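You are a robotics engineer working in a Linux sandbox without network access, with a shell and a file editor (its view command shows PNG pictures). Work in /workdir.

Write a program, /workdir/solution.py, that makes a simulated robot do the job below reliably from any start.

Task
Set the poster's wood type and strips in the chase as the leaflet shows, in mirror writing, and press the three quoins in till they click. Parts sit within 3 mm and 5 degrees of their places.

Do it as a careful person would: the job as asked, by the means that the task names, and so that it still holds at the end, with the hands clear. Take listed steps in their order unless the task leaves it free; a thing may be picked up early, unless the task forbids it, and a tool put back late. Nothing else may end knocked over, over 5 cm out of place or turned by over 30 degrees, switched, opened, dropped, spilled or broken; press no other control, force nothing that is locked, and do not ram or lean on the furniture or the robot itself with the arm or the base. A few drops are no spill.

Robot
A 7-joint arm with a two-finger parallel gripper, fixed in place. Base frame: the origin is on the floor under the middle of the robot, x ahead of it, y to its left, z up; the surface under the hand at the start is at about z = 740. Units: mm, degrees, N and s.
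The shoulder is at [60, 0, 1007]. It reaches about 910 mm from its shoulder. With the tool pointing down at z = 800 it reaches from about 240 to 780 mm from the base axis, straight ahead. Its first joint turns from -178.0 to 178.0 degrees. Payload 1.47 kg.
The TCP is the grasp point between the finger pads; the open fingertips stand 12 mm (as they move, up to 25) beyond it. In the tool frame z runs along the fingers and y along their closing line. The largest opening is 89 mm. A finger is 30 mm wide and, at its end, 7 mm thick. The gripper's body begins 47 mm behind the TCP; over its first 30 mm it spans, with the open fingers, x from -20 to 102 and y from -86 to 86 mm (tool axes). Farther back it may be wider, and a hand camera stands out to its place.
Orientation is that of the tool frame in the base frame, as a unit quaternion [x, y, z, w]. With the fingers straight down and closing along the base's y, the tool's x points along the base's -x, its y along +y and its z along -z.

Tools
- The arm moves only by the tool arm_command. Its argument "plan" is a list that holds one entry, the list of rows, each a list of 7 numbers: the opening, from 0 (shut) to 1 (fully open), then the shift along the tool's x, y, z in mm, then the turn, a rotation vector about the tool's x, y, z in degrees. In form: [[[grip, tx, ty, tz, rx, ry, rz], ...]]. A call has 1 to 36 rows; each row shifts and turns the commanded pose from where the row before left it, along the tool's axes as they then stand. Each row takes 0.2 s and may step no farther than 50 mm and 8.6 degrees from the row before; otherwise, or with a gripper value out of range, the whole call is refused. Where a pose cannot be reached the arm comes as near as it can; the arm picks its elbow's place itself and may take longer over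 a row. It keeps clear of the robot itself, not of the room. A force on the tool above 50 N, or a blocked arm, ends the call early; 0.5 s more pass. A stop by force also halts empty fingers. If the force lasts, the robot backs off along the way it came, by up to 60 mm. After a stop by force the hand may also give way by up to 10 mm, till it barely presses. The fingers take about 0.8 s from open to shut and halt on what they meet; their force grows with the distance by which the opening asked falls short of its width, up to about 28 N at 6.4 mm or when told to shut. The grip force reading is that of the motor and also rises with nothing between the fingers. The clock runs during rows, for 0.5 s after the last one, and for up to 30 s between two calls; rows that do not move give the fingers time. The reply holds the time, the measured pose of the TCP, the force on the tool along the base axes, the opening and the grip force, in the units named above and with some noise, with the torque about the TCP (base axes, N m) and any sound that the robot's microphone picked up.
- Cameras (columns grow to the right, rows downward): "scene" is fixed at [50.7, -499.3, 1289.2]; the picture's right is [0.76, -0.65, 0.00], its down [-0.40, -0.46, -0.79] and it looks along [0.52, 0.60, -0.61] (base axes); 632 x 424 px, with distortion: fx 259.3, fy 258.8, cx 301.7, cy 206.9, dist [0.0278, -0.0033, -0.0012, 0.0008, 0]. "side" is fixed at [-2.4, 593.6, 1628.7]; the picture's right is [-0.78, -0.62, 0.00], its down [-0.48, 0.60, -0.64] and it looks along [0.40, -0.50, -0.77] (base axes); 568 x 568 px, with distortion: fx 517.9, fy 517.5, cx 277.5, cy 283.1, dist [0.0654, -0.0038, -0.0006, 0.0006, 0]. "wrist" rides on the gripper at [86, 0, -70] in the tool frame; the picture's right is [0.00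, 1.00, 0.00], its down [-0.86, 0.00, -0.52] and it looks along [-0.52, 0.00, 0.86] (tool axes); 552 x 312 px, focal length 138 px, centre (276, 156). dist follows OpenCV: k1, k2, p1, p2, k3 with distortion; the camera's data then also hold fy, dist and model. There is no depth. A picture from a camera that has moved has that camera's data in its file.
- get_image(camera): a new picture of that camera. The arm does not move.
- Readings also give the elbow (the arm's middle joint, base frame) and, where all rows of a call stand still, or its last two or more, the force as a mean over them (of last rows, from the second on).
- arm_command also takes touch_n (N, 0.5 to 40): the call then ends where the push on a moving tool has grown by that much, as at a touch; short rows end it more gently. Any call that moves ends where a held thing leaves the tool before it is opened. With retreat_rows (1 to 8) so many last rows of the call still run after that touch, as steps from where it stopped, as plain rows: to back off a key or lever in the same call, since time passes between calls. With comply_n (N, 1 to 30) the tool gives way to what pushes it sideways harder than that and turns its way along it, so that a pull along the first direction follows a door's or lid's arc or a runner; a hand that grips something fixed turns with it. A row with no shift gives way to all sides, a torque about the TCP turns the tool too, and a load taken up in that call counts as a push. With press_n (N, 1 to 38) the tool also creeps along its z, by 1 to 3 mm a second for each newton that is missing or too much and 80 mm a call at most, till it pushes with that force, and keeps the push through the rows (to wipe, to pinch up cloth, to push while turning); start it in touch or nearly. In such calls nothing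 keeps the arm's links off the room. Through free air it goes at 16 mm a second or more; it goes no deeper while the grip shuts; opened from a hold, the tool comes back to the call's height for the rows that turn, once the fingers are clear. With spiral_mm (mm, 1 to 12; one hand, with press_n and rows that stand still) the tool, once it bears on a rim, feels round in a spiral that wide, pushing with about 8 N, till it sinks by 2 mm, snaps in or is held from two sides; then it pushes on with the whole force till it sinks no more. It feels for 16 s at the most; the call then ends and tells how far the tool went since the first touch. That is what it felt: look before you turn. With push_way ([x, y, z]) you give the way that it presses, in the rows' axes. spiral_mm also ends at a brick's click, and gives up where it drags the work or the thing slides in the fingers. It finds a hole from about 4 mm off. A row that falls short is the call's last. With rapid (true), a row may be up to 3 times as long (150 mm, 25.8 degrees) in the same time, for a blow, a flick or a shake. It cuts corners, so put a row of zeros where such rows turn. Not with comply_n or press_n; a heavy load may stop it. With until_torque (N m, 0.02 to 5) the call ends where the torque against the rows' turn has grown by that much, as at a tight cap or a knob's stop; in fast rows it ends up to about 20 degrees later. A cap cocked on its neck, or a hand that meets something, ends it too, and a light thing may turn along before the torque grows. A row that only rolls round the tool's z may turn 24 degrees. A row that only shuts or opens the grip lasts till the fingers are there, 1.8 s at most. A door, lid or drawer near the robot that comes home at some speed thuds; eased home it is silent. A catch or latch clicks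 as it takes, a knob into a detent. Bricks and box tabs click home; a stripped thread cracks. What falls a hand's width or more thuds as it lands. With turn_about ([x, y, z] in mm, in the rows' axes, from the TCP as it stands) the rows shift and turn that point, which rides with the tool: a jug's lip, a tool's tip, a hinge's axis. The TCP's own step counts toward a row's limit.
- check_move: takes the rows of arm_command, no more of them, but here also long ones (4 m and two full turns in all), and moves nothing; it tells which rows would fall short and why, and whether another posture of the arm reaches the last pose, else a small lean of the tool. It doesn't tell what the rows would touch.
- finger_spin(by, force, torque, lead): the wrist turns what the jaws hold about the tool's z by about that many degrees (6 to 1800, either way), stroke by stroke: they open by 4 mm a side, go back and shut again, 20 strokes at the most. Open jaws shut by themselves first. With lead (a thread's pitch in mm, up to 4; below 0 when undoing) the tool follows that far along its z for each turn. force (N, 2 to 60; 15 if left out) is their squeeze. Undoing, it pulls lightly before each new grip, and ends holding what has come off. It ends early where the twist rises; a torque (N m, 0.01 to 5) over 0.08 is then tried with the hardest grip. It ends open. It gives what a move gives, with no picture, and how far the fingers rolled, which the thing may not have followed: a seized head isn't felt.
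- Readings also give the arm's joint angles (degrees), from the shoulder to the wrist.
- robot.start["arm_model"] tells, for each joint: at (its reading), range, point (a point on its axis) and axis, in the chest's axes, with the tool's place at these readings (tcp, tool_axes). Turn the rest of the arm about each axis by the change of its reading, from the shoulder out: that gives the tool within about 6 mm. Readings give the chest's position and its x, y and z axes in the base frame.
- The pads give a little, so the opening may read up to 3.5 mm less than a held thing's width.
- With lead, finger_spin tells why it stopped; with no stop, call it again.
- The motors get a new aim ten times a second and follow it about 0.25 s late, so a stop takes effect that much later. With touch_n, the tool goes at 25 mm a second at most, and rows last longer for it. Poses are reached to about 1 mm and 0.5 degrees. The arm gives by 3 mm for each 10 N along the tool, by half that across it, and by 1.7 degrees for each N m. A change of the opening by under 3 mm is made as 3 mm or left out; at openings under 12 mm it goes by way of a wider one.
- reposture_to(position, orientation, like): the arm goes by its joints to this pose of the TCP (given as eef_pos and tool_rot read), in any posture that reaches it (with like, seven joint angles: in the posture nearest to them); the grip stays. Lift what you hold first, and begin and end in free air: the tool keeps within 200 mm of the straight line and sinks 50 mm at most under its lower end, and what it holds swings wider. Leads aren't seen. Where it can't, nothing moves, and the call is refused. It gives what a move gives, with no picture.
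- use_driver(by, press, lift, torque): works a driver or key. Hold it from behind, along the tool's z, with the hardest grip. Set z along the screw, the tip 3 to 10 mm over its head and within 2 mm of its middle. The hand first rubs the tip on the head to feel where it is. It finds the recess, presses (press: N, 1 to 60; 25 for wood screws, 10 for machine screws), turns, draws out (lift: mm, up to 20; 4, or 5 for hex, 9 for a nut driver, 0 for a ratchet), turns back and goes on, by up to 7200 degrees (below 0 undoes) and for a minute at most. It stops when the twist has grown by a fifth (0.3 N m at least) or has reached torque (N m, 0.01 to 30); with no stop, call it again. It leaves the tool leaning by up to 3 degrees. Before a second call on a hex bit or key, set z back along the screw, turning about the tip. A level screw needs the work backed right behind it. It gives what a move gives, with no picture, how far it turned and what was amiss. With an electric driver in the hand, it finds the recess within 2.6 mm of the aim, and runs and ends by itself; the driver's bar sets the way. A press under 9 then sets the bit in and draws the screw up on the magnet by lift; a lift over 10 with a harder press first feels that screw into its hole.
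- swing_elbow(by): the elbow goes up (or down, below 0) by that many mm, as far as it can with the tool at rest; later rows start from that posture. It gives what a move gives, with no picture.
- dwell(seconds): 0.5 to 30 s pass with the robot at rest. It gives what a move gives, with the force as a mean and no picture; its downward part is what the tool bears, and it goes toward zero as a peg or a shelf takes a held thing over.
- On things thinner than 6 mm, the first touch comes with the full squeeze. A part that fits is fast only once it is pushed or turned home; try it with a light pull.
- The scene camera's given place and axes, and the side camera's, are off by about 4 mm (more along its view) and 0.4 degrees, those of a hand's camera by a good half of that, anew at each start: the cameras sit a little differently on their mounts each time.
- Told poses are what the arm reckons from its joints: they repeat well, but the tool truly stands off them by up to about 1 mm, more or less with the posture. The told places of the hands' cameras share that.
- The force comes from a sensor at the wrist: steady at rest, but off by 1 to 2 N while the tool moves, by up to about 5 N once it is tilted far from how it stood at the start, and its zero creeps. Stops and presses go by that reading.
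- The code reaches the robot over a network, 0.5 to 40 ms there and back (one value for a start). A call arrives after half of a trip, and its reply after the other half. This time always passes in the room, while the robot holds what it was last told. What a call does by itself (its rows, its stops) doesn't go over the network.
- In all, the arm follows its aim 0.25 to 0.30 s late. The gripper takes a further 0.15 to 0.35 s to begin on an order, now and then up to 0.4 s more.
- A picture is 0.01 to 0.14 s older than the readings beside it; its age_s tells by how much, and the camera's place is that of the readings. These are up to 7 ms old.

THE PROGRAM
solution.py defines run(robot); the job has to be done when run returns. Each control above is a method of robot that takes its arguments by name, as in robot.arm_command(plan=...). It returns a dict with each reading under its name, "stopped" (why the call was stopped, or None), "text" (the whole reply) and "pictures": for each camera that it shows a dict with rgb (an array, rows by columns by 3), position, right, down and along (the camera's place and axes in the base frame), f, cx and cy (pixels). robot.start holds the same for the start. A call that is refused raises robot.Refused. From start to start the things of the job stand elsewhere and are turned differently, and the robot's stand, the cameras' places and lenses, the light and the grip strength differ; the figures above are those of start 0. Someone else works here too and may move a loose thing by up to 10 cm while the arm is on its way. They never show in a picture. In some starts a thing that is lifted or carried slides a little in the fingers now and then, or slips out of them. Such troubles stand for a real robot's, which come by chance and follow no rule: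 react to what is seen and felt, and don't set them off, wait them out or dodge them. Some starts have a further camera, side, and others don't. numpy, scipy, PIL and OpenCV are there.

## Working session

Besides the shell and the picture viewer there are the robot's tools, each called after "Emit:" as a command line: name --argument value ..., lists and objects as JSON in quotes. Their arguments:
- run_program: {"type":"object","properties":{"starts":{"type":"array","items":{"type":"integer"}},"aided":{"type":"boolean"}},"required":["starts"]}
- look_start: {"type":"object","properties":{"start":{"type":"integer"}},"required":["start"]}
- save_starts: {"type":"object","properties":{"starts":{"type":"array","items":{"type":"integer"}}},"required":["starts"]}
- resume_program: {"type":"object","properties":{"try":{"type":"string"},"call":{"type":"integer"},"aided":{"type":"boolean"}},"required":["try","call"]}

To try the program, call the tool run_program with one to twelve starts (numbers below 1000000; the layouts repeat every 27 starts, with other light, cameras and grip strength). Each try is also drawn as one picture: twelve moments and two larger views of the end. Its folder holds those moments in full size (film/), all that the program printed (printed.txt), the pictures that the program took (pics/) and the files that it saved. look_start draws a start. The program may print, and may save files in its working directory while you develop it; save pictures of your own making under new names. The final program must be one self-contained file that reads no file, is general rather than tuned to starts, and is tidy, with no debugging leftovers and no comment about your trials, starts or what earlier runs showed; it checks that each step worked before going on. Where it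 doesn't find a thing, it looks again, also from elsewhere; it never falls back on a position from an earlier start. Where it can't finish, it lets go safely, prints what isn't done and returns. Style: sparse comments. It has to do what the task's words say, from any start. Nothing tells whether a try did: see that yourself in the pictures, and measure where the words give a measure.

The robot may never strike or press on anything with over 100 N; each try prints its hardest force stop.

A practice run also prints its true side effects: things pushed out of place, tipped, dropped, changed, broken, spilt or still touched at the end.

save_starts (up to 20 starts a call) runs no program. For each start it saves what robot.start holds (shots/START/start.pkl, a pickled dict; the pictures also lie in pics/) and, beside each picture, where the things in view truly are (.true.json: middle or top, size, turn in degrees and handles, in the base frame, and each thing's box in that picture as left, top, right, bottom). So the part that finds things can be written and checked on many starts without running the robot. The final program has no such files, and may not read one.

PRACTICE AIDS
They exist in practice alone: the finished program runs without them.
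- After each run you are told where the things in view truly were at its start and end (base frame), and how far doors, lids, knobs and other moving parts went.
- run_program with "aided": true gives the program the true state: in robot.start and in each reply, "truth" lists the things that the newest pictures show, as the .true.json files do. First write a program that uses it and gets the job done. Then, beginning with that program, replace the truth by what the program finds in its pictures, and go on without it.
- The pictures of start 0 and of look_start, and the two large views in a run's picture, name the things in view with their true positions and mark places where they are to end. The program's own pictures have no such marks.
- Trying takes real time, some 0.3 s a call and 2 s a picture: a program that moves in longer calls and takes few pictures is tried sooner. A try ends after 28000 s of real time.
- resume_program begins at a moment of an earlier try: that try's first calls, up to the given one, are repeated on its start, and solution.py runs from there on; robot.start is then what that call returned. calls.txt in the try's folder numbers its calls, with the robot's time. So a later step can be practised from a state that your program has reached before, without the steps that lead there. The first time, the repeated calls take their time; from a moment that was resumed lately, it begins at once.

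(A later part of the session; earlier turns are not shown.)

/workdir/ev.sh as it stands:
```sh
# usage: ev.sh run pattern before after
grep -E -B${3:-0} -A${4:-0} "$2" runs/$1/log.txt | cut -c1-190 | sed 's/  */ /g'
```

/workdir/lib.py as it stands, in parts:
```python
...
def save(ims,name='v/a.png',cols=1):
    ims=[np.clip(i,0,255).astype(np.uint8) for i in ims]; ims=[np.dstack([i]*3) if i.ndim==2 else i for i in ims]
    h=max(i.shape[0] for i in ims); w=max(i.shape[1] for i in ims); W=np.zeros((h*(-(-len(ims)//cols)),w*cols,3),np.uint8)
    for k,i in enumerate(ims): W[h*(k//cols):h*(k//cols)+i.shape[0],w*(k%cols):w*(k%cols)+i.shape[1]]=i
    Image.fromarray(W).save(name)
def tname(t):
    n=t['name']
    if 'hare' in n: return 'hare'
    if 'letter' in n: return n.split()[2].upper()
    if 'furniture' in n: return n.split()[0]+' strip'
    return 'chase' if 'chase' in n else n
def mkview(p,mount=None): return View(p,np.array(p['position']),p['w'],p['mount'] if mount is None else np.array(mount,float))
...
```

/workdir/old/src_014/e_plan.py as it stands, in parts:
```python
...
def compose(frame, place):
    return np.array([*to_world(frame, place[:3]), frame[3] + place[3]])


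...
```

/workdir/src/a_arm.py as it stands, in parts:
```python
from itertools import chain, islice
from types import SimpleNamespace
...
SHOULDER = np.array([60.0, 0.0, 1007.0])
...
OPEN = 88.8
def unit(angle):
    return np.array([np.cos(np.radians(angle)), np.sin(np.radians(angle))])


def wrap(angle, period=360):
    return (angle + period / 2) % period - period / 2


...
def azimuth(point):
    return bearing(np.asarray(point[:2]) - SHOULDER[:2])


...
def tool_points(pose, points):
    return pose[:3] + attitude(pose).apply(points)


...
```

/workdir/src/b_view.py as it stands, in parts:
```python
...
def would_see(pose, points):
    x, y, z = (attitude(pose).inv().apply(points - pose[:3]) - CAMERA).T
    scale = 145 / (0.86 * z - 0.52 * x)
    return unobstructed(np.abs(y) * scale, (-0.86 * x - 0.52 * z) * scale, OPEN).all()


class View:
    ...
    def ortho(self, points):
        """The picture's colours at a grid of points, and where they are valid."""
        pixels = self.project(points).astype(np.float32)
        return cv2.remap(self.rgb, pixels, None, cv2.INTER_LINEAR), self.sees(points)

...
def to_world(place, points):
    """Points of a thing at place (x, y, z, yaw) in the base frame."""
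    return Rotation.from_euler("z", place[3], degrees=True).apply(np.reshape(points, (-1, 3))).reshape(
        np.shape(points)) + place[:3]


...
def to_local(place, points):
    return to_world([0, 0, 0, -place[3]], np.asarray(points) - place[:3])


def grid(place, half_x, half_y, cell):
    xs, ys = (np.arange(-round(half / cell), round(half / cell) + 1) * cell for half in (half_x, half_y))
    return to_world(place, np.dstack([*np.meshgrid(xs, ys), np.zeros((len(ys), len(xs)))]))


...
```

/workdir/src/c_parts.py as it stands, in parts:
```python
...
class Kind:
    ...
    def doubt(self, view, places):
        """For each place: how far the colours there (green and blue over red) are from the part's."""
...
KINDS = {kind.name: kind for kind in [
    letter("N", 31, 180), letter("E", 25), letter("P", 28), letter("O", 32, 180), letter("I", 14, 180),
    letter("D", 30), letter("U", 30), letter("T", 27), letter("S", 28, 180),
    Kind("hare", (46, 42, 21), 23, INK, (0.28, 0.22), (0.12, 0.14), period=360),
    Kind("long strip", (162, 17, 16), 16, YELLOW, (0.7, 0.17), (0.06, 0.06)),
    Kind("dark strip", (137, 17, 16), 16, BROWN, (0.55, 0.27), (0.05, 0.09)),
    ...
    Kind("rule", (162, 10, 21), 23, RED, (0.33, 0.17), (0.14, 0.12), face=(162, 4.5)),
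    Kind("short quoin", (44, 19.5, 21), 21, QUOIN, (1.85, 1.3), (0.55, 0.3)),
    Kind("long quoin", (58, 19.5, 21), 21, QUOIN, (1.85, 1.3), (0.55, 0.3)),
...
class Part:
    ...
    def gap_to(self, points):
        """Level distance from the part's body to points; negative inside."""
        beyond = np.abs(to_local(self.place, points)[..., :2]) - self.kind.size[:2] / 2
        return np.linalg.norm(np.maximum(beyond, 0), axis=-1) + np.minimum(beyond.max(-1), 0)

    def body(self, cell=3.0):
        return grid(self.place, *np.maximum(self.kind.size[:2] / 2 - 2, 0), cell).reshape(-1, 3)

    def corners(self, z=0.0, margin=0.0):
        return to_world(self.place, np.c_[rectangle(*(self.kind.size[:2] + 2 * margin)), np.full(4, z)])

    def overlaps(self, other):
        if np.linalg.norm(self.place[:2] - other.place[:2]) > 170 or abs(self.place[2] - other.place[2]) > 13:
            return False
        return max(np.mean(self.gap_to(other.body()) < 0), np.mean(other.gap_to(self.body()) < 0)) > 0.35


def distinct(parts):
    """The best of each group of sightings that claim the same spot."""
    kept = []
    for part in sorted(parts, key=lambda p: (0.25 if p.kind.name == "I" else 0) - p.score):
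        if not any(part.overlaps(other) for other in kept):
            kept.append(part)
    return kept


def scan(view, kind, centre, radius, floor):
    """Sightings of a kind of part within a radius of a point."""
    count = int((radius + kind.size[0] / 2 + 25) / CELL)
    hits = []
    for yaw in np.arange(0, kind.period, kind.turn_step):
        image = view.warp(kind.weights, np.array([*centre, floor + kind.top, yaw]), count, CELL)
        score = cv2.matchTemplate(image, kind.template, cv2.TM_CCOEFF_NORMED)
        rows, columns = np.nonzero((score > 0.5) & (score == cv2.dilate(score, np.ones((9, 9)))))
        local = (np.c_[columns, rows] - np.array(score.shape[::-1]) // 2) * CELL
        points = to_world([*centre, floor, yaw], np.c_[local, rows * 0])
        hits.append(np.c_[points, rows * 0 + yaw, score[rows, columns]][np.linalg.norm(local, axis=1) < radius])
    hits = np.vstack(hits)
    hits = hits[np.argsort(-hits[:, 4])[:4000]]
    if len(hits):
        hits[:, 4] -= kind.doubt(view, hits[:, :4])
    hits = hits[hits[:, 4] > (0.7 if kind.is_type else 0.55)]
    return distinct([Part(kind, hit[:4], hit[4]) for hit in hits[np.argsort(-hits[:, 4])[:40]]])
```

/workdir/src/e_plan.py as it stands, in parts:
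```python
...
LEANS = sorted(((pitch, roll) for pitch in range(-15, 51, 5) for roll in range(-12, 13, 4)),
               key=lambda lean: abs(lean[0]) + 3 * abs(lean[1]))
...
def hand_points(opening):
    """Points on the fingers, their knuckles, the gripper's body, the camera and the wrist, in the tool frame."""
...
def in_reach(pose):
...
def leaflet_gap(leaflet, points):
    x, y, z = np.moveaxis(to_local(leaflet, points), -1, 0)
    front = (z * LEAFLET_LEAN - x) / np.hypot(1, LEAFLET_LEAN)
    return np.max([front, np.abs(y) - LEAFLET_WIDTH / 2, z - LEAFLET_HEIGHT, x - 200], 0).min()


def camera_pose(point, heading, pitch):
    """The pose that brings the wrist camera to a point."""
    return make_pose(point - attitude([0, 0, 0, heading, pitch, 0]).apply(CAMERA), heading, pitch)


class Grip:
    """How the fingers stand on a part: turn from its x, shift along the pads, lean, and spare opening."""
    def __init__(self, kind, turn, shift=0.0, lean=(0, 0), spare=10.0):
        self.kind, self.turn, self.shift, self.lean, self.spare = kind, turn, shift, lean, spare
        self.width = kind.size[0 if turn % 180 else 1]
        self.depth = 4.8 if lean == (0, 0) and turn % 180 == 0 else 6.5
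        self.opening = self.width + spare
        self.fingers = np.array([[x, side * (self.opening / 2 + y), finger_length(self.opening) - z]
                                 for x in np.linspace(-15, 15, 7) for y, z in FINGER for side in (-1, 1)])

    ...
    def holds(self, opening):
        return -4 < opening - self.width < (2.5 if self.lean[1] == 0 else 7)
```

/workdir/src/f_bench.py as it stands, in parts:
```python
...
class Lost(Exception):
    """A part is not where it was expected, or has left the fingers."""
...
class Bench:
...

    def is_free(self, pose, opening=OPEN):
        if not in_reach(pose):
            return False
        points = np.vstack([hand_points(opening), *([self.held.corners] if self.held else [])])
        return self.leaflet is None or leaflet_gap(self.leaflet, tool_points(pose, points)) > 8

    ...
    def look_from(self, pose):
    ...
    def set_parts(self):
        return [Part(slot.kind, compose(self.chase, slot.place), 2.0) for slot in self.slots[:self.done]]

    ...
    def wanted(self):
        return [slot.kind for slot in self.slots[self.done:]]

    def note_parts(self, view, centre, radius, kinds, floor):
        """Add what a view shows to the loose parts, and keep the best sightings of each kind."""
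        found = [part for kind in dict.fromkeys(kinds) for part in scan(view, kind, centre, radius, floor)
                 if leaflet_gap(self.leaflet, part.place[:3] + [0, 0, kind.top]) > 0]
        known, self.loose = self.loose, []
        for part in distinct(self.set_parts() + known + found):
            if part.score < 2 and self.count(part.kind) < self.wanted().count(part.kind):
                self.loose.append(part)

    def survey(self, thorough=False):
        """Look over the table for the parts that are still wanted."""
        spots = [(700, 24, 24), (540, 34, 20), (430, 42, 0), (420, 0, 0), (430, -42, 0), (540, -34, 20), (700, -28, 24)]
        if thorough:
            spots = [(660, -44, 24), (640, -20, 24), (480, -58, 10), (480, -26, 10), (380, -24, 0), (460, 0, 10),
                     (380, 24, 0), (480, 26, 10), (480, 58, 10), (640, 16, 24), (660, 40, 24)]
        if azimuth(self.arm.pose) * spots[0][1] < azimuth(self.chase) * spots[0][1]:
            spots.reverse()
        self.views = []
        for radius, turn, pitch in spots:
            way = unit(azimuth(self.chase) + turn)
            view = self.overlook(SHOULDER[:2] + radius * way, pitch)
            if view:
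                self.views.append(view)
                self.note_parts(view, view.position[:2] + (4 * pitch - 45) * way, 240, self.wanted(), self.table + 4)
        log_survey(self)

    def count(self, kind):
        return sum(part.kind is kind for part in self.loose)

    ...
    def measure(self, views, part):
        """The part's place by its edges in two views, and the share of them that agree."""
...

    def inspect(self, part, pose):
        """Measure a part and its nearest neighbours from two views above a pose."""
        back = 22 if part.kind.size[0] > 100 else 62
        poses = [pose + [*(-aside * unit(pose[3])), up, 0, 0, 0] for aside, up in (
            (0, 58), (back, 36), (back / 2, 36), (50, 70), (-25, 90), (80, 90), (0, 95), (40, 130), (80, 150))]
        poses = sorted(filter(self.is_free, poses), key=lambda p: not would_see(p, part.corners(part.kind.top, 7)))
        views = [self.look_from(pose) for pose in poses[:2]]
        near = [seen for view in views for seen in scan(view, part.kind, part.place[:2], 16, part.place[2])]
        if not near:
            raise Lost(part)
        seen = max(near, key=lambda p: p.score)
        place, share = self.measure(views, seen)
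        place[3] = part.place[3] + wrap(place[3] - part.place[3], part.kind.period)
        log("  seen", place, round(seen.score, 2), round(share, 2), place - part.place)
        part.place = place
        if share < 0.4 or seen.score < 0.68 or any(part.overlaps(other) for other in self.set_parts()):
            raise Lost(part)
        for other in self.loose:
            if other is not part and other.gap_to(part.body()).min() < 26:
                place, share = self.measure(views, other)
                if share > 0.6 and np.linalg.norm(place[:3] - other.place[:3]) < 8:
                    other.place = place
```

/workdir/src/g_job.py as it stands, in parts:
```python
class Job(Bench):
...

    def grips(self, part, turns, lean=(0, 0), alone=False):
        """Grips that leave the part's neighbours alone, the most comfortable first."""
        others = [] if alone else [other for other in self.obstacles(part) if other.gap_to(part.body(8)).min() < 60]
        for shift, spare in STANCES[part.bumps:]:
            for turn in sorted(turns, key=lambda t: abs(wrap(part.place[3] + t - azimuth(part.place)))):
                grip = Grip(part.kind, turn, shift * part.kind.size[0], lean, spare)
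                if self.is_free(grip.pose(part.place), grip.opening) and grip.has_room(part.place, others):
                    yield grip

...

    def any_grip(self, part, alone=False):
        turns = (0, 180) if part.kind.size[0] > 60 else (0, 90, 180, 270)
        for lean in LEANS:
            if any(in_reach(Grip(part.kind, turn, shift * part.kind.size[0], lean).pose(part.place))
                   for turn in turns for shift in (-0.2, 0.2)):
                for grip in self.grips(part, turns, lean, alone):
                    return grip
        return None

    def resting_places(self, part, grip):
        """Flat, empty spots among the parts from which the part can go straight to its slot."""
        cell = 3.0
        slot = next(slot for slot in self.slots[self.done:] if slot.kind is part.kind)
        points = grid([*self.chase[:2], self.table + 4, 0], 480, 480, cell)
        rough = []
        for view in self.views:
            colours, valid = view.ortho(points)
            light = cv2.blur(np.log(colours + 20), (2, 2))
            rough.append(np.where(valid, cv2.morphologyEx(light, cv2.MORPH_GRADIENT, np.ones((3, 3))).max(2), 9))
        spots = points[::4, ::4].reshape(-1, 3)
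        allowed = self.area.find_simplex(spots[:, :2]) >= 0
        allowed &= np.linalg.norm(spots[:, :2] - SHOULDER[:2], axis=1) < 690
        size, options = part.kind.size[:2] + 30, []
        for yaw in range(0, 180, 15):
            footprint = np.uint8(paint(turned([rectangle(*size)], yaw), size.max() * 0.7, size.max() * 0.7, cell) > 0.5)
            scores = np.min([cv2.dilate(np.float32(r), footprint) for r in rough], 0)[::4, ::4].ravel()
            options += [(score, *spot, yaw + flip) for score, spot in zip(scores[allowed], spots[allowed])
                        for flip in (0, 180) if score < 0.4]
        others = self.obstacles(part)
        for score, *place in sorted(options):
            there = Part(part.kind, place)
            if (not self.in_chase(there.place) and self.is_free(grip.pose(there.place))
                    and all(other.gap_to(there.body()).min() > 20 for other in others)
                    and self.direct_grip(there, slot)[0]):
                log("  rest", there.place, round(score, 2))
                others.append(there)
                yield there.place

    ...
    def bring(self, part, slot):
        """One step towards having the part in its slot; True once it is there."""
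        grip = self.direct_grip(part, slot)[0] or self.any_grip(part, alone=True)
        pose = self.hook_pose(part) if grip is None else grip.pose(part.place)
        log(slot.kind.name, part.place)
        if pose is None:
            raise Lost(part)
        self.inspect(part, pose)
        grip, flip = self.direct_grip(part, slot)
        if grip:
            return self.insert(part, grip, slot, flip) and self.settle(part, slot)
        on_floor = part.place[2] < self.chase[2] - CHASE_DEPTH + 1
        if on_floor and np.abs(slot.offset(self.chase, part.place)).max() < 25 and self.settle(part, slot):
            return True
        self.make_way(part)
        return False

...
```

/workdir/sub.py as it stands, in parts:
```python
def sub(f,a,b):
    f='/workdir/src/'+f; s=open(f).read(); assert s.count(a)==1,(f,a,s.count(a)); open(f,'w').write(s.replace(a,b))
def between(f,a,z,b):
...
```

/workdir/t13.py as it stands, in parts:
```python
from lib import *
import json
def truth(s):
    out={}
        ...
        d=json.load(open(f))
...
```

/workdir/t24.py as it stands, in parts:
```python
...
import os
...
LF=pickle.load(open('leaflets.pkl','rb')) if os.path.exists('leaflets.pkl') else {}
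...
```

View /workdir/v/a.png

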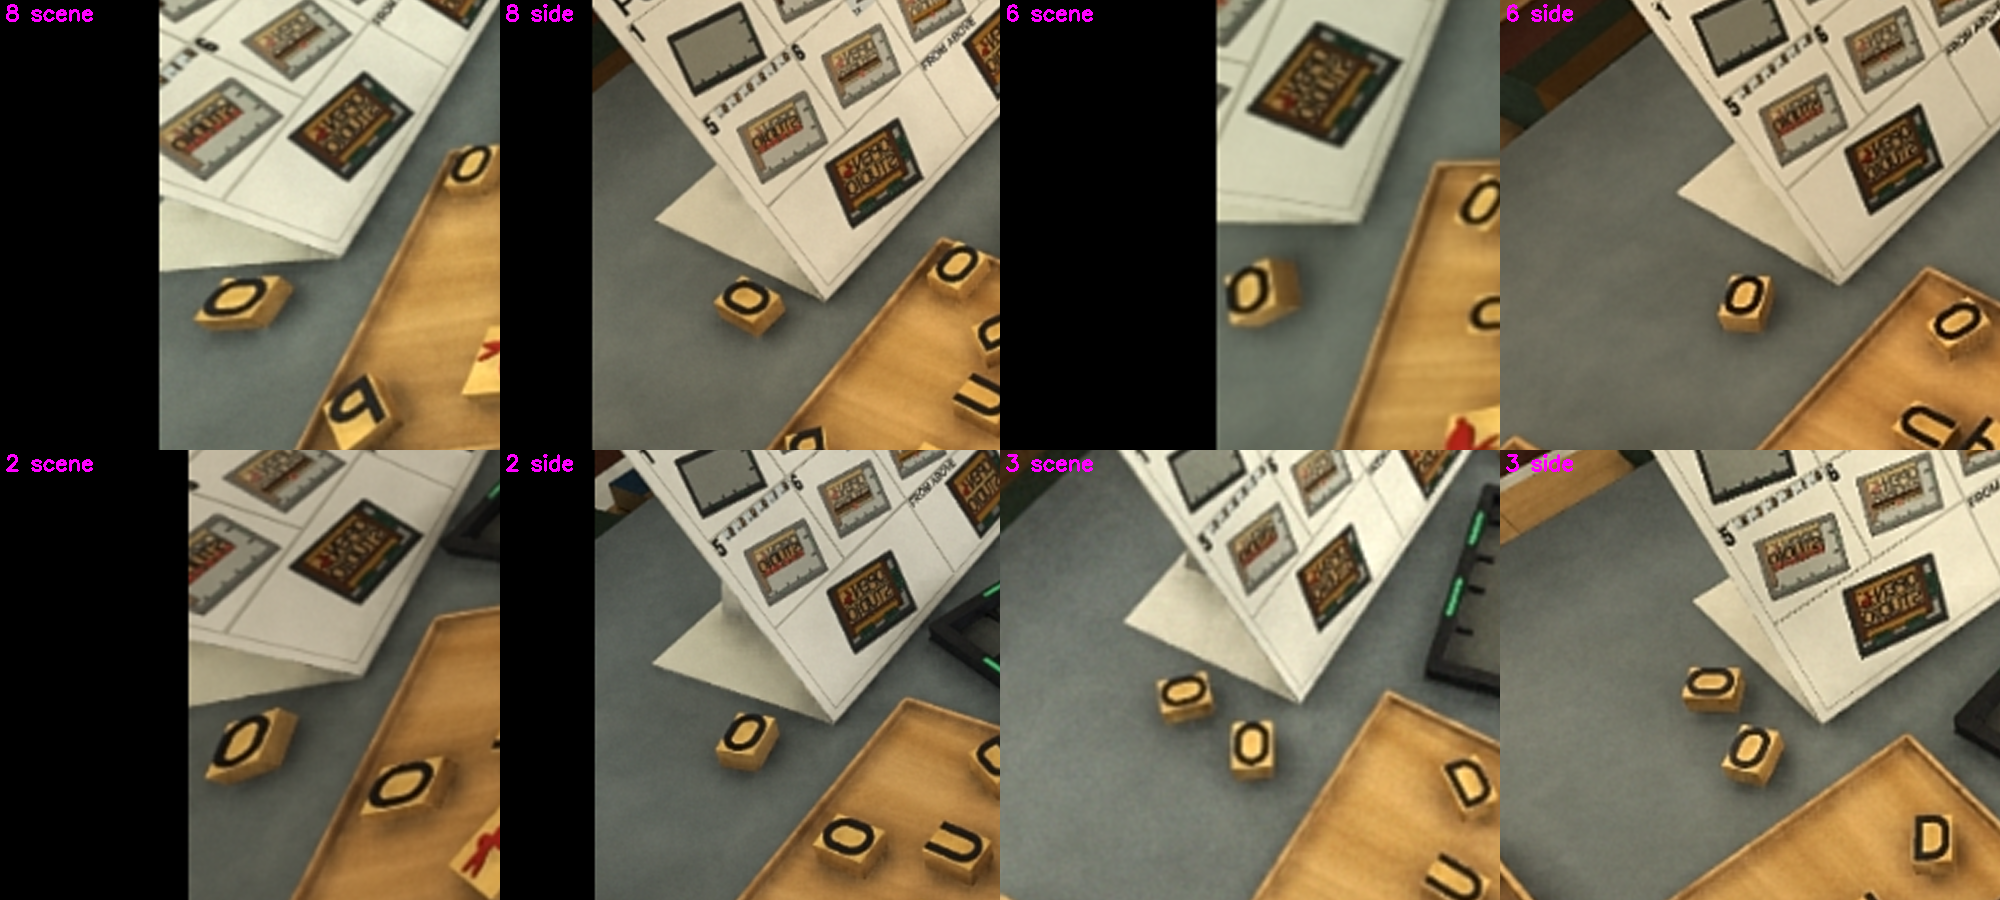

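```bash
cd /workdir
cat > t27.py <<'EOF'
from t24 import *
import itertools
LF[2]=np.array([718,116.3,740,-.3]); LF[1]=np.array([713.9,123.4,740,-.1])
for s in (1,2,3,6,8,17):
    T=truth(s); O=[t for t in T if tname(t)=='O']
    o=min(O,key=lambda t:abs(abs(to_local(LF[s],t['centre'])[1])-208)+abs(to_local(LF[s],t['centre'])[0]-80))
    p=Part(KINDS['O'],[*o['centre'][:2],740,o['yaw']]); res=[]
    print(s,to_local(LF[s],p.place[:3])[:2]-[0,208],'yaw',o['yaw'],'az',round(azimuth(p.place)),'r',round(np.linalg.norm(p.place[:2]-SHOULDER[:2])))
    for turn,skew,shift,pitch,roll in itertools.product((0,90,180,270),(0,-15,15,-30,30),(0,-6,6,-12,12),range(-25,61,5),(-12,-6,0,6,12)):
        g=Grip(p.kind,turn,shift,(pitch,roll),6); 
        if skew: 
            a,b=(32,42) if turn%180 else (42,32); g.opening=a*np.cos(np.radians(skew))+b*abs(np.sin(np.radians(skew)))+4
        pose=g.pose(p.place+[0,0,0,skew])
        if not in_reach(pose): continue
        P=tool_points(pose,hand_points(g.opening))
        if P[:,2].min()<741: continue
        res.append((round(float(leaflet_gap(LF[s],P)),1),turn,skew,shift,pitch,roll))
    for name,f in (('all',lambda r:1),('noskew',lambda r:r[2]==0),('noskew,shift6',lambda r:r[2]==0 and abs(r[3])<7),('noskew,noroll',lambda r:r[2]==0 and r[5]==0),('noroll',lambda r:r[5]==0),('p<=45',lambda r:r[4]<=45 and r[2]==0)):
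        print('   ',name,sorted(filter(f,res))[::-1][:3])
EOF
python t27.py
```

```text
1 [71.59 82.73] yaw -103.0 az 30 r 836
    all [(48.3, 90, 0, -12, 60, -6), (47.4, 90, -15, -12, 60, 6), (46.7, 90, -15, -12, 55, 6)]
    noskew [(48.3, 90, 0, -12, 60, -6), (46.6, 90, 0, -12, 55, -6), (43.8, 90, 0, -12, 50, -6)]
    noskew,shift6 [(43.2, 90, 0, -6, 60, -6), (41.5, 90, 0, -6, 55, -6), (38.1, 90, 0, 0, 60, -6)]
    noskew,noroll [(41.4, 90, 0, -12, 60, 0), (40.0, 90, 0, -12, 55, 0), (37.6, 90, 0, -12, 50, 0)]
    noroll [(41.4, 90, 0, -12, 60, 0), (40.0, 90, 0, -12, 55, 0), (37.6, 90, 0, -12, 50, 0)]
    p<=45 [(34.7, 90, 0, -12, 45, 0), (31.2, 90, 0, -12, 40, 0), (29.6, 90, 0, -6, 45, 0)]
2 [41.62 55.92] yaw -167.0 az 28 r 797
    all [(31.4, 90, 30, -12, 50, 12), (29.9, 90, 30, -12, 45, 12), (28.4, 90, 30, -12, 40, 12)]
    noskew [(13.7, 180, 0, 6, 60, -12), (13.7, 180, 0, 6, 55, -12), (12.6, 180, 0, 0, 45, -12)]
    noskew,shift6 [(13.7, 180, 0, 6, 60, -12), (13.7, 180, 0, 6, 55, -12), (12.6, 180, 0, 0, 45, -12)]
    noskew,noroll [(7.1, 180, 0, 0, 60, 0), (6.8, 180, 0, -6, 60, 0), (6.7, 180, 0, -6, 55, 0)]
    noroll [(18.6, 180, -30, -12, 60, 0), (17.9, 180, -30, -12, 55, 0), (17.1, 180, -30, -12, 50, 0)]
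    p<=45 [(12.6, 180, 0, 0, 45, -12), (11.8, 180, 0, -6, 35, -12), (11.5, 180, 0, -6, 40, -12)]
3 [90.56 52.34] yaw 134.0 az 25 r 765
    all [(31.7, 180, 0, -12, 60, 6), (31.0, 180, 0, -12, 55, 6), (30.4, 180, 0, -12, 50, 6)]
    noskew [(31.7, 180, 0, -12, 60, 6), (31.0, 180, 0, -12, 55, 6), (30.4, 180, 0, -12, 50, 6)]
    noskew,shift6 [(27.4, 180, 0, -6, 60, 6), (26.7, 180, 0, -6, 55, 6), (26.1, 180, 0, -6, 50, 6)]
    noskew,noroll [(-27.7, 270, 0, 12, 15, 0), (-27.7, 90, 0, -12, -15, 0), (-31.9, 270, 0, 6, 15, 0)]
    noroll [(24.4, 180, 15, -12, 60, 0), (22.5, 180, 15, -12, 55, 0), (21.3, 180, 15, -6, 60, 0)]
    p<=45 [(26.8, 180, 0, -12, 45, 6), (22.5, 180, 0, -6, 45, 6), (20.1, 180, 0, -12, 45, 12)]
6 [43.83 61.47] yaw 28.0 az 27 r 858
    all [(21.3, 0, -30, 0, 60, -12), (21.3, 0, -30, -6, 60, -12), (21.3, 0, -30, -6, 55, -12)]
    noskew [(8.3, 0, 0, -6, 55, -12), (7.5, 0, 0, -6, 60, -12), (6.4, 0, 0, -12, 45, -12)]
    noskew,shift6 [(8.3, 0, 0, -6, 55, -12), (7.5, 0, 0, -6, 60, -12), (6.3, 0, 0, -6, 50, -12)]
    noskew,noroll [(-2.8, 0, 0, -12, 55, 0), (-3.8, 0, 0, -12, 60, 0), (-4.6, 0, 0, -12, 50, 0)]
    noroll [(15.3, 0, -30, 0, 60, 0), (15.3, 0, -30, 0, 55, 0), (15.3, 0, -30, -6, 60, 0)]
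    p<=45 [(6.4, 0, 0, -12, 45, -12), (6.3, 0, 0, -12, 30, -12), (5.5, 0, 0, -6, 45, -12)]
8 [47.08 34.21] yaw 86.0 az 29 r 754
    all [(13.5, 0, 30, 12, -25, -12), (13.4, 0, 30, 12, -20, -12), (13.0, 0, 30, 12, -15, -12)]
    noskew [(8.1, 270, 0, -12, 60, -12), (8.0, 270, 0, -12, 55, -12), (7.6, 0, 0, 12, 0, -12)]
    noskew,shift6 [(5.6, 270, 0, -6, 60, -12), (3.8, 270, 0, -6, 55, -12), (3.6, 270, 0, 0, 60, -12)]
    noskew,noroll [(2.5, 270, 0, -12, 60, 0), (0.9, 270, 0, -12, 55, 0), (-0.9, 270, 0, -12, 50, 0)]
    noroll [(8.2, 270, -30, -12, 60, 0), (7.6, 270, -30, -12, 55, 0), (7.0, 270, -30, -12, 50, 0)]
    p<=45 [(7.6, 0, 0, 12, 0, -12), (4.5, 270, 0, -12, 45, -12), (3.8, 180, 0, -12, 0, 12)]
17 [53.53 62.4 ] yaw 50.0 az 24 r 768
    all [(44.9, 270, -15, -12, 60, 12), (44.8, 270, 0, -12, 60, 0), (44.2, 270, -15, -12, 55, 12)]
    noskew [(44.8, 270, 0, -12, 60, 0), (44.1, 270, 0, -12, 55, 0), (43.4, 270, 0, -12, 50, 0)]
    noskew,shift6 [(41.0, 270, 0, -6, 60, 0), (40.3, 270, 0, -6, 55, 0), (39.6, 270, 0, -6, 50, 0)]
    noskew,noroll [(44.8, 270, 0, -12, 60, 0), (44.1, 270, 0, -12, 55, 0), (43.4, 270, 0, -12, 50, 0)]
    noroll [(44.8, 270, 0, -12, 60, 0), (44.1, 270, 0, -12, 55, 0), (43.4, 270, 0, -12, 50, 0)]
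    p<=45 [(42.8, 270, 0, -12, 45, 0), (38.9, 270, 0, -6, 45, 0), (36.2, 270, 0, -12, 45, 6)]
```

```bash
cd /workdir && grep -hE "grip .*\([^0]|grip .*, [^0]" runs/01[45]*/log.txt | cut -c1-140 | sed 's/  */ /g'; echo; sh ev.sh 015_start4 "survey|SURVEY|\] (short|long) quoin|SEARCH" 0 2 | head -24
```

```text
[41] grip 90 0.00 (-15, 0) 10 w 32.00 [-0.8 0.5 0.6 0. -0.1 0.1]
[51] grip 270 0.00 (40, 0) 10 w 32.00 [-1.7 -0.7 0.6 0.1 -0.1 0.1]
[47] grip 0 6.40 (-10, -8) 10 w 42.90 [ 0.5 -0.5 0.1 -0. 0. 0. ]
[48] grip 270 0.00 (10, 0) 10 w 31.90 [ 0. 0.1 0.3 0.1 0.1 0. ]
[78] grip 0 0.00 (0, -24) 10 w 0.00 [ 0.5 0.6 5.9 0.1 0.1 -0.5]
[80] grip 0 0.00 (0, -28) 10 w 0.00 [ 1.1 1.1 4.5 0.2 0.1 -0.6]
[82] grip 0 0.00 (0, -28) 10 w 0.00 [-1.5 0.3 4.7 0. -0.2 -0.5]
[51] grip 0 0.00 (20, 0) 10 w 42.00 [ 0.4 0.1 0.1 0.1 0.1 -0.1]
[23] grip 90 0.00 (-10, 0) 10 w 45.70 [-0.3 -0.1 -0.7 -0.2 -0.1 0.2]
[49] grip 0 6.40 (35, -8) 10 w 43.90 [-2. -0.1 0.5 -0.1 0.1 0. ]
[106] grip 180 0.00 (25, 12) 10 w 17.60 [-0.3 0.3 2. 0.1 0. 0.1]
[50|232] grip 0 6.40 (-10, -8) 10 w 42.90 [-0.4 -0.1 -0. 0.1 -0.1 -0. ]
[49|225] grip 270 0.00 (10, 0) 10 w 31.90 [-0.1 -0.6 0.4 0.1 0.3 -0.1]
[84|407] grip 0 0.00 (0, -8) 10 w 17.70 [ 0.2 0.2 -0.5 0.1 0.1 0.1]

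[14|33] survey 7 missing []
[14|33] dark strip [ 661.4 241.7 743.8 128.8]
[16|37] z dark strip -0.20 4 0.99
--
[72|348] SEARCH 1 [(array([ 94.5, 630.3, 743.8, 54. ]), np.float64(0.91))]
[72|348] S [ 94.5 630.3 743.8 54. ]
[74|352] z S 0.20 4 0.90
--
[93|467] short quoin [ 487.7 98.5 743.8 130.9]
[95|471] z short quoin -0.30 4 1.00
[95|471] seen [ 486.2 97.6 743.8 130.6] 0.98 1.00 [-1.5 -0.9 0. -0.3]
--
[97|483] short quoin [ 532.3 44.7 743.8 130.9]
[99|487] z short quoin 0.10 4 0.92
[99|487] seen [ 532.8 43.7 743.8 130.8] 0.83 0.92 [ 0.5 -1. 0. -0.1]
--
[100|519] short quoin [ 406.1 575.3 743.8 135. ]
[102|523] z short quoin 0.80 0 1.00
[102|523] seen [ 415.2 565.7 739.8 135.4] 0.76 1.00 [ 9.1 -9.6 -4. 0.4]
--
[105|533] SEARCH 3 [(array([ 413.9, 562.6, 743.8, 130.9]), np.float64(0.62))]
[105|533] short quoin [ 413.9 562.6 743.8 130.9]
[107|537] z short quoin 0.30 0 0.84
[107|537] seen [ 405.2 575.6 739.8 135.2] 0.72 0.84 [-8.7 13. -4. 4.3]
```

```bash
cd /workdir && cat > t28.py <<'EOF'
from lib import *
def log(*a): pass
P=pickle.load(open('runs/015_start4/p.pkl','rb')); mount=P[20]['mount']
for i in range(7,14):
    v=mkview(P[i],mount); way=unit(azimuth(v.position))
    for k in ('short quoin','long quoin'):
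        for p in scan(v,KINDS[k],v.position[:2],260,744): print(i,k,p.place.round(0),round(p.score,2),'d',round(np.linalg.norm(p.place[:2]-v.position[:2])))
print(leaflet_gap(np.array([718,116.3,740,-.3]),tool_points(np.array([758,368,794,103,25,-12.]),hand_points(52))))
EOF
python t28.py
```

```text
10 short quoin [439. 154. 744. 131.] 0.91 d 217
10 long quoin [435. 157. 744. 130.] 0.94 d 213
11 short quoin [486.  99. 744. 123.] 0.92 d 21
11 short quoin [439. 152. 744. 123.] 0.91 d 86
11 short quoin [532.  44. 744. 139.] 0.77 d 60
11 long quoin [441. 148. 744. 130.] 0.81 d 81
11 long quoin [488.  96. 744. 130.] 0.78 d 19
11 long quoin [536.  39. 744. 118.] 0.73 d 67
12 short quoin [441. 153. 744. 131.] 0.93 d 130
12 short quoin [488.  99. 744. 131.] 0.93 d 110
12 long quoin [443. 150. 744. 130.] 0.74 d 129
12 long quoin [487. 101. 744. 130.] 0.7 d 110
12 long quoin [470. 348. 744.  56.] 0.61 d 203
-17.52835249930567
```

```bash
cd /workdir && cat > /tmp/e.py <<'EOF'
from sub import *
between('c_parts.py','def distinct','def scan','''def distinct(parts, wanted=None):
    """The best of each group of sightings that claim the same spot, and no more of a kind than are wanted."""
    kept = []
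    for part in sorted(parts, key=lambda p: (0.25 if p.kind.name == "I" else 0) - p.score):
        room = wanted is None or sum(other.kind is part.kind for other in kept) < wanted.count(part.kind)
        if room and not any(part.overlaps(other) for other in kept):
            kept.append(part)
    return kept


''')
sub('c_parts.py','''    hits = hits[hits[:, 4] > (0.7 if kind.is_type else 0.55)]
''','''    hits = hits[hits[:, 4] > (0.7 if kind.is_type else 0.55)]
    slant = np.linalg.norm(hits[:, :2] - view.position[:2], axis=1) / (view.position[2] - floor)
    hits[:, 4] -= 0.08 * slant ** 2
''')
between('f_bench.py','    def note_parts','    def survey','''    def note_parts(self, view, centre, radius, kinds, floor):
        """Add what a view shows to the loose parts, and keep the best sightings of each kind."""
        in_place = self.set_parts()
        found = [part for kind in dict.fromkeys(kinds) for part in scan(view, kind, centre, radius, floor)
                 if leaflet_gap(self.leaflet, part.place[:3] + [0, 0, kind.top]) > 0
                 and not any(part.overlaps(other) for other in in_place)]
        self.loose = distinct(self.loose + found, self.wanted())

''')
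sub('f_bench.py','compose(self.chase, slot.place), 2.0) for','compose(self.chase, slot.place)) for')
between('f_bench.py','    def inspect',None,'''    def close_views(self, part, pose):
        """Two views of a part, if possible with the hand turned as for a pose."""
        back, angle = 22 if part.kind.size[0] > 100 else 62, azimuth(part.place)
        poses = [] if pose is None else [pose + [*(-aside * unit(pose[3])), up, 0, 0, 0] for aside, up in (
            (0, 58), (back, 36), (back / 2, 36), (50, 70), (-25, 90), (80, 90), (0, 95))]
        poses += [camera_pose(part.place[:3] + [*(-away * unit(angle + turn)), 175], angle, 35)
                  for away in (40, 80, 120) for turn in (-40, 40)]
        poses = sorted(filter(self.is_free, poses), key=lambda p: not would_see(p, part.corners(part.kind.top, 7)))
        return [self.look_from(pose) for pose in poses[:2]]

    def inspect(self, part, pose):
        """Make sure what a part is, and measure it and its nearest neighbours."""
        views = self.close_views(part, pose)
        near = distinct([seen for view in views for kind in dict.fromkeys(self.wanted())
                         for seen in scan(view, kind, part.place[:2], 16, part.place[2])])
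        if not near:
            raise Lost(part)
        seen = max(near, key=lambda p: (p.kind is part.kind, p.overlaps(part)))
        place, share = self.measure(views, seen)
        log("  seen" if seen.kind is part.kind else "  RIVAL " + seen.kind.name, place, round(seen.score, 2), round(share, 2), place - part.place)
        if share < 0.4 or seen.score < 0.62:
            raise Lost(part)
        place[3] = part.place[3] + wrap(place[3] - part.place[3], seen.kind.period)
        part.kind, part.place, part.score = seen.kind, place, seen.score + 0.1
        if any(part.overlaps(other) for other in self.set_parts()):
            raise Lost(part)
        self.loose = [other for other in self.loose if other is part or not other.overlaps(part)]
        for other in self.loose:
            if other is not part and other.gap_to(part.body()).min() < 26:
                place, share = self.measure(views, other)
                if share > 0.6 and np.linalg.norm(place[:3] - other.place[:3]) < 8:
                    other.place = place
''')
sub('f_bench.py','''    def is_free(self, pose, opening=OPEN):''','''    def is_free(self, pose, opening=OPEN, margin=8):''')
sub('f_bench.py','tool_points(pose, points)) > 8','tool_points(pose, points)) > margin')
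sub('e_plan.py','''        self.width = kind.size[0 if turn % 180 else 1]
        self.depth = 4.8 if lean == (0, 0) and turn % 180 == 0 else 6.5
        self.opening = self.width + spare
''','''        self.width = kind.size[0 if abs(wrap(turn, 180)) > 45 else 1]
        self.span = np.abs(unit(turn + 90)) @ kind.size[:2]
        self.depth = 4.8 if lean == (0, 0) and turn % 180 == 0 else 6.5
        self.opening = self.span + spare
''')
sub('e_plan.py','''        return -4 < opening - self.width < (2.5 if self.lean[1] == 0 else 7)''','''        return self.width - 4 < opening < self.span + (2.5 if self.lean[1] == 0 else 7)''')
sub('g_job.py','''    def grips(self, part, turns, lean=(0, 0), alone=False):''','''    def grips(self, part, turns, lean=(0, 0), alone=False, margin=8):''')
sub('g_job.py','self.is_free(grip.pose(part.place), grip.opening) and grip.has_room','self.is_free(grip.pose(part.place), grip.opening, margin) and grip.has_room')
between('g_job.py','    def any_grip','    def resting_places','''    def any_grip(self, part, alone=False):
        """A grip that may lean, and as a last resort stand askew or close by the leaflet."""
        turns = np.arange(0, 360, 180 if part.kind.size[0] > 60 else 90)
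        skews = (0, 15, -15, 30, -30) if part.kind.is_type and (alone or part.cornered) else (0,)
        for margin, skew, lean in product((8, -3), skews, LEANS):
            if any(in_reach(Grip(part.kind, turn, shift * part.kind.size[0], lean).pose(part.place))
                   for turn in turns + skew for shift in (-0.2, 0.2)):
                for grip in self.grips(part, turns + skew, lean, alone, margin):
                    return grip
        return None

''')
sub('g_job.py',' and (alone or part.cornered)','')
sub('a_arm.py','import chain, islice','import chain, islice, product')
sub('g_job.py','''        log(slot.kind.name, part.place)
        if pose is None:
            raise Lost(part)
        self.inspect(part, pose)
''','''        log(slot.kind.name, part.place)
        self.inspect(part, pose)
        if part.kind is not slot.kind:
            return False
''')
EOF
python /tmp/e.py && time python t16.py | grep -E "NONE|^(1|2|3|6|8|17) " | cut -c1-200; python t13.py | tr '|' '\n' | awk '{print $2}' | sort | uniq -c
```

```text
1 O r836 L72,83 90 0 (40, 0) / 90 0 (40, 0) 
2 O r797 L42,56 180 -6 (45, -4) / 120 -6 (35, 12) 
3 O r701 L11,68 90 0 (0, 0) / 90 0 (0, 0) | O r765 L91,52 180 -6 (35, 4) / 180 0 (45, 4) 
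4 long strip r828 L101,177 NONE / NONE 
6 O r858 L44,61 -15 -6 (50, -4) / 0 -6 (45, -12) 
8 O r754 L47,34 15 0 (-10, -12) / 15 0 (-5, -12) 
17 O r768 L54,62 270 0 (30, 0) / 270 0 (35, 0) 
      1 
     27 16
real	0m29.063s
user	0m29.034s
sys	0m0.060s
```

```bash
cd /workdir && cat > t29.py <<'EOF'
# rival margins in the close views of earlier runs
from lib import *
import re
def log(*a): pass
for run in sys.argv[1:]:
    P=pickle.load(open(f'runs/{run}/p.pkl','rb')); L=open(f'runs/{run}/log.txt').read().split('\n'); name=None; out=[]; t0=time.time(); n=0
    for k,l in enumerate(L):
        m=re.match(r'\[(\d+)\|\d+\]\s+seen \[([^\]]*)\]',l)
        if not m: continue
        name=re.match(r'\S+\s+z (.*?) -?\d',L[k-1]).group(1); i=int(m.group(1)); pl=np.array(m.group(2).split(),float)
        vs=[mkview(P[j]) for j in (i-2,i-1)]; n+=1
        al=[s for v in vs for kd in KINDS.values() for s in scan(v,kd,pl[:2],16,pl[2])]
        own=max([s.score for s in al if s.kind.name==name],default=0); near=distinct(al)
        riv=max([(s.score-(.25 if s.kind.name=='I' else 0),s.kind.name) for s in al if s.kind.name!=name],default=(0,''))
        out.append(f"{name} {own:.2f}/{riv[1]} {riv[0]:.2f}"+('' if any(s.kind.name==name for s in near) else ' !!'))
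        if n>25: break
    print(run,round((time.time()-t0)/n,1),'s',' | '.join(out))
EOF
python t29.py 015_start2 015_start3 015_start4
```

```text
015_start2 0.6 s dark strip 0.95/ 0.00 | long strip 0.93/ 0.00 | hare 0.89/ 0.00 | N 0.88/I 0.53 | E 0.96/I 0.50 | P 0.93/I 0.48 | O 0.95/D 0.80 | reglet 0.87/ 0.00 | rule 0.96/ 0.00 | reglet 0.87/ 0.00 | O 0.91/D 0.76
015_start3 0.6 s dark strip 0.96/ 0.00 | long strip 0.95/ 0.00 | hare 0.90/ 0.00 | N 0.90/I 0.49 | E 0.94/I 0.49 | P 0.93/T 0.68 | O 0.90/D 0.75 | O 0.92/D 0.78 | reglet 0.88/ 0.00 | O 0.84/D 0.73 | O 0.91/D 0.78 | I 0.96/ 0.00 | D 0.93/O 0.83 | U 0.91/T 0.74 | T 0.93/U 0.71 | S 0.94/ 0.00 | rule 0.88/ 0.00 | long strip 0.95/ 0.00 | dark strip 0.96/ 0.00 | short quoin 0.98/long quoin 0.82 | short quoin 0.93/long quoin 0.78 | long quoin 0.95/short quoin 0.85
015_start4 0.6 s dark strip 0.93/ 0.00 | long strip 0.93/ 0.00 | hare 0.91/ 0.00 | N 0.94/I 0.50 | E 0.95/I 0.51 | P 0.92/T 0.68 | O 0.96/D 0.82 | reglet 0.92/ 0.00 | O 0.97/D 0.83 | O 0.94/D 0.79 | I 0.87/ 0.00 | D 0.94/O 0.85 | U 0.95/T 0.74 | T 0.90/U 0.73 | S 0.92/ 0.00 | rule 0.92/ 0.00 | long strip 0.98/dark strip 0.56 | long strip 0.97/ 0.00 | long strip 0.96/ 0.00 | dark strip 0.93/ 0.00 | short quoin 0.94/long quoin 0.85 | short quoin 0.85/long quoin 0.85 !! | short quoin 0.65/long quoin 0.81 !! | short quoin 0.75/long quoin 0.78 !! | short quoin 0.76/long quoin 0.79 !! | short quoin 0.78/long quoin 0.90 !!
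```

```bash
cd /workdir && cat > t30.py <<'EOF'
from lib import *
def log(*a): pass
P=pickle.load(open('runs/015_start4/p.pkl','rb')); ims=[]
for i,pl in ((93,(486,97.6,744,130.6)),(94,(486,97.6,744,130.6)),(97,(532.8,43.7,744,131)),(98,(532.8,43.7,744,131)),(100,(410,570,740,135)),(101,(410,570,740,135)),(11,(532.8,43.7,744,131))):
    v=mkview(P[i]); pl=np.array(pl,float)
    im,_=v.ortho(grid(pl+[0,0,21,0],60,40,.4)); ims.append(im*1.2)
    print(i,to_local(pl,v.position).round(0),[(k[:5],to_local(pl,s.place[:3])[:2].round(0),round(s.score,2)) for k in('short quoin','long quoin') for s in scan(v,KINDS[k],pl[:2],16,pl[2])])
save(ims,cols=4)
EOF
python t30.py
```

```text
93 [-87.  -1. 174.] [('short', array([-1., -0.]), np.float64(0.94)), ('long ', array([-4.,  0.]), np.float64(0.85))]
94 [-24.  -1. 151.] [('short', array([0., 0.]), np.float64(0.91)), ('long ', array([-3.,  0.]), np.float64(0.78))]
97 [-85.  -0. 172.] [('short', array([-15.,   0.]), np.float64(0.85)), ('long ', array([-7., -1.]), np.float64(0.86))]
98 [-23.   0. 151.] [('short', array([-1.,  0.]), np.float64(0.8)), ('long ', array([-8.,  1.]), np.float64(0.73))]
100 [ 91.  -1. 177.] [('short', array([12., -0.]), np.float64(0.7)), ('long ', array([1., 0.]), np.float64(0.81))]
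101 [ 29.  -2. 156.] [('short', array([ 8., -1.]), np.float64(0.72)), ('long ', array([ 0., -1.]), np.float64(0.81))]
11 [ 59.  16. 253.] [('short', array([ 1., -0.]), np.float64(0.81)), ('long ', array([-5., -0.]), np.float64(0.73))]
```

View /workdir/v/a.png

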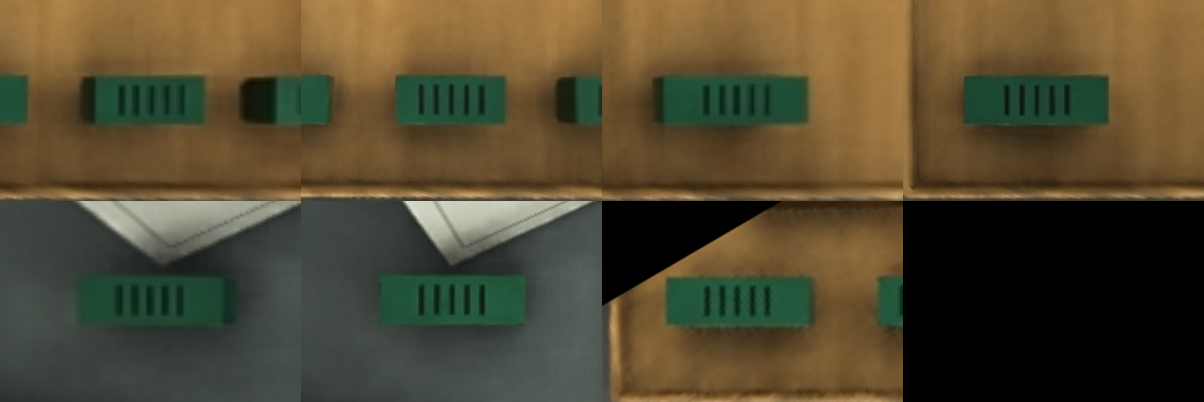

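```bash
cd /workdir && cat > t31.py <<'EOF'
from lib import *
import re
def log(*a): pass
for run in ('014_start1','014_start5','014_start6','015_start3','015_start4'):
    P=pickle.load(open(f'runs/{run}/p.pkl','rb')); L=open(f'runs/{run}/log.txt').read().split('\n'); n=0
    idx=[i for i,p in enumerate(P) if 'quoin' in str(p.get('held'))][:3]
    for i in idx:
      for j in (i-2,i-1):
        v=mkview(P[j]); c=P[j]['pose'][:2]
        ss=[s for k in('short quoin','long quoin') for s in scan(v,KINDS[k],c,70,744)]
        if not ss: continue
        s=min(ss,key=lambda s:np.linalg.norm(s.place[:2]-P[i-2]['pose'][:2])); k=s.kind
        rgb,_=v.ortho(to_world(s.place,k.inside-[0,0,0])[None]); m=np.median(rgb[0],0)+1
        print(run,j,k.name,round(s.score,2),'doubt',k.doubt(v,s.place[None]).round(2),m,(m[1:]/m[0]).round(2),end=' | ' if j==i-2 else '\n')
EOF
python t31.py
```

```text
014_start1 96 long quoin 0.79 doubt [0.] [59.01 90.13 64.42] [1.53 1.09] | 014_start1 97 short quoin 0.92 doubt [0.] [41.67 75.79 49.44] [1.82 1.19]
014_start1 100 short quoin 0.89 doubt [0.] [51.44 78.45 55.31] [1.53 1.08] | 014_start1 101 short quoin 0.93 doubt [0.] [38.47 67.   44.62] [1.74 1.16]
014_start1 104 long quoin 0.91 doubt [0.] [41.66 78.1  51.47] [1.87 1.24] | 014_start1 105 long quoin 0.94 doubt [0.] [40.56 77.78 51.76] [1.92 1.28]
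014_start5 97 long quoin 0.85 doubt [0.] [46.78 75.35 51.06] [1.61 1.09] | 014_start5 98 short quoin 0.94 doubt [0.] [41.4  67.2  46.85] [1.62 1.13]
014_start5 101 long quoin 0.81 doubt [0.] [46.22 76.72 51.53] [1.66 1.11] | 014_start5 102 long quoin 0.72 doubt [0.] [43.45 75.13 48.2 ] [1.73 1.11]
014_start5 105 long quoin 0.91 doubt [0.] [39.92 70.95 48.12] [1.78 1.21] | 014_start5 106 long quoin 0.94 doubt [0.] [40.8  72.47 49.71] [1.78 1.22]
014_start6 115 short quoin 0.92 doubt [0.] [42.9  75.23 50.8 ] [1.75 1.18] | 014_start6 116 short quoin 0.96 doubt [0.] [35.18 74.76 47.5 ] [2.13 1.35]
014_start6 119 short quoin 0.93 doubt [0.] [45.23 75.54 48.95] [1.67 1.08] | 014_start6 120 short quoin 0.97 doubt [0.] [32.88 62.5  40.11] [1.9  1.22]
014_start6 123 long quoin 0.92 doubt [0.] [48.52 91.94 61.42] [1.89 1.27] | 014_start6 124 long quoin 0.95 doubt [0.] [36.06 77.33 47.88] [2.14 1.33]
015_start3 88 short quoin 0.94 doubt [0.] [42.86 76.91 51.24] [1.79 1.2 ] | 015_start3 89 short quoin 0.98 doubt [0.] [37.42 79.24 54.86] [2.12 1.47]
015_start3 92 long quoin 0.77 doubt [0.] [43.24 91.76 63.72] [2.12 1.47] | 015_start3 93 long quoin 0.73 doubt [0.] [ 53.67 107.39  75.47] [2.   1.41]
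015_start3 96 long quoin 0.92 doubt [0.] [41.27 91.51 61.95] [2.22 1.5 ] | 015_start3 97 long quoin 0.95 doubt [0.] [43.26 94.36 64.33] [2.18 1.49]
015_start4 93 short quoin 0.93 doubt [0.] [26.02 58.86 39.52] [2.26 1.52] | 015_start4 94 short quoin 0.97 doubt [0.] [29.74 62.82 47.16] [2.11 1.59]
015_start4 97 long quoin 0.83 doubt [0.03] [27.62 63.75 44.68] [2.31 1.62] | 015_start4 98 short quoin 0.83 doubt [0.] [25.2  51.18 38.64] [2.03 1.53]
015_start4 105 long quoin 0.8 doubt [0.14] [27.92 66.53 46.57] [2.38 1.67] | 015_start4 106 short quoin 0.61 doubt [0.01] [31.13 69.19 49.89] [2.22 1.6 ]
```

```bash
cd /workdir && sed -i 's/(1.85, 1.3), (0.55, 0.3)/(2.1, 1.5), (0.8, 0.6)/' src/c_parts.py && python t30.py | sed 's/np.float64//g;s/array//g' && python t29.py 015_start4 | tr '|' '\n' | grep quoin; ls t*.py | tr '\n' ' '; head -30 t14.py
```

```text
93 [-87.  -1. 174.] [('short', ([-1., -0.]), (0.94)), ('long ', ([-4.,  0.]), (0.85))]
94 [-24.  -1. 151.] [('short', ([0., 0.]), (0.97)), ('long ', ([-3.,  0.]), (0.78))]
97 [-85.  -0. 172.] [('short', ([-15.,   0.]), (0.85)), ('long ', ([-7.,  0.]), (0.95))]
98 [-23.   0. 151.] [('short', ([-13.,   0.]), (0.85)), ('long ', ([-7.,  0.]), (0.97))]
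100 [ 91.  -1. 177.] [('short', ([12., -1.]), (0.82)), ('long ', ([1., 0.]), (0.92))]
101 [ 29.  -2. 156.] [('short', ([ 8., -1.]), (0.79)), ('long ', ([ 0., -1.]), (0.94))]
11 [ 59.  16. 253.] [('short', ([ 1., -0.]), (0.85)), ('long ', ([-4.,  0.]), (0.97))]
 short quoin 0.98/long quoin 0.85 
 short quoin 0.85/long quoin 0.97 !! 
 short quoin 0.78/long quoin 0.95 !! 
 short quoin 0.83/long quoin 0.95 !! 
 short quoin 0.79/long quoin 0.95 !! 
 short quoin 0.78/long quoin 0.94 !!
t1.py t10.py t11.py t12.py t13.py t14.py t15.py t16.py t17.py t18.py t19.py t2.py t20.py t21.py t22.py t23.py t24.py t25.py t26.py t27.py t28.py t29.py t3.py t30.py t31.py t4.py t5.py t6.py t7.py t8.py t9.py from lib import *
import lib
P=pickle.load(open('runs/012_start0/p.pkl','rb')); Q=pickle.load(open('runs/011_start0/p.pkl','rb'))
print([p['pose'].round() for p in P[2:7]])
def hand(m):
    out=[]
    for name,i in (('long strip',18),('reglet',42),('long strip',88)):
        p=P[i]; v=mkview(p,m); pose=p['pose']; k=KINDS[name]
        top=tool_points(pose,[0,0,finger_length(k.size[1])-4.8]); ex=np.array([*top[:2],top[2]-k.size[2],pose[3]-180])
        pl,_,sh=fit([v],k.outlines,ex,(4,3,2)); out.append([to_local(ex,pl[:3])[1],pl[3]-ex[3]])
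    return np.mean(out,0)
for w in (0,.5,1,2,4):
    lib.MOUNT_WEIGHTS=np.array([0.4, 0.4, 0.15, 4, 4, 4])*w
    for S in (P[2:7],Q[:5],P[2:8]):
        V=[View(p,p.get('w',88.8),np.zeros(6)) for p in S]
        c,m,s=fit(V,CHASE_EDGES,[434.5,13,761.2,161],(7,5,4,3,2,2),mount=np.array([0,0,-5,0,0,0.]))
        print(w,c,m,round(s,2),hand(m))
```

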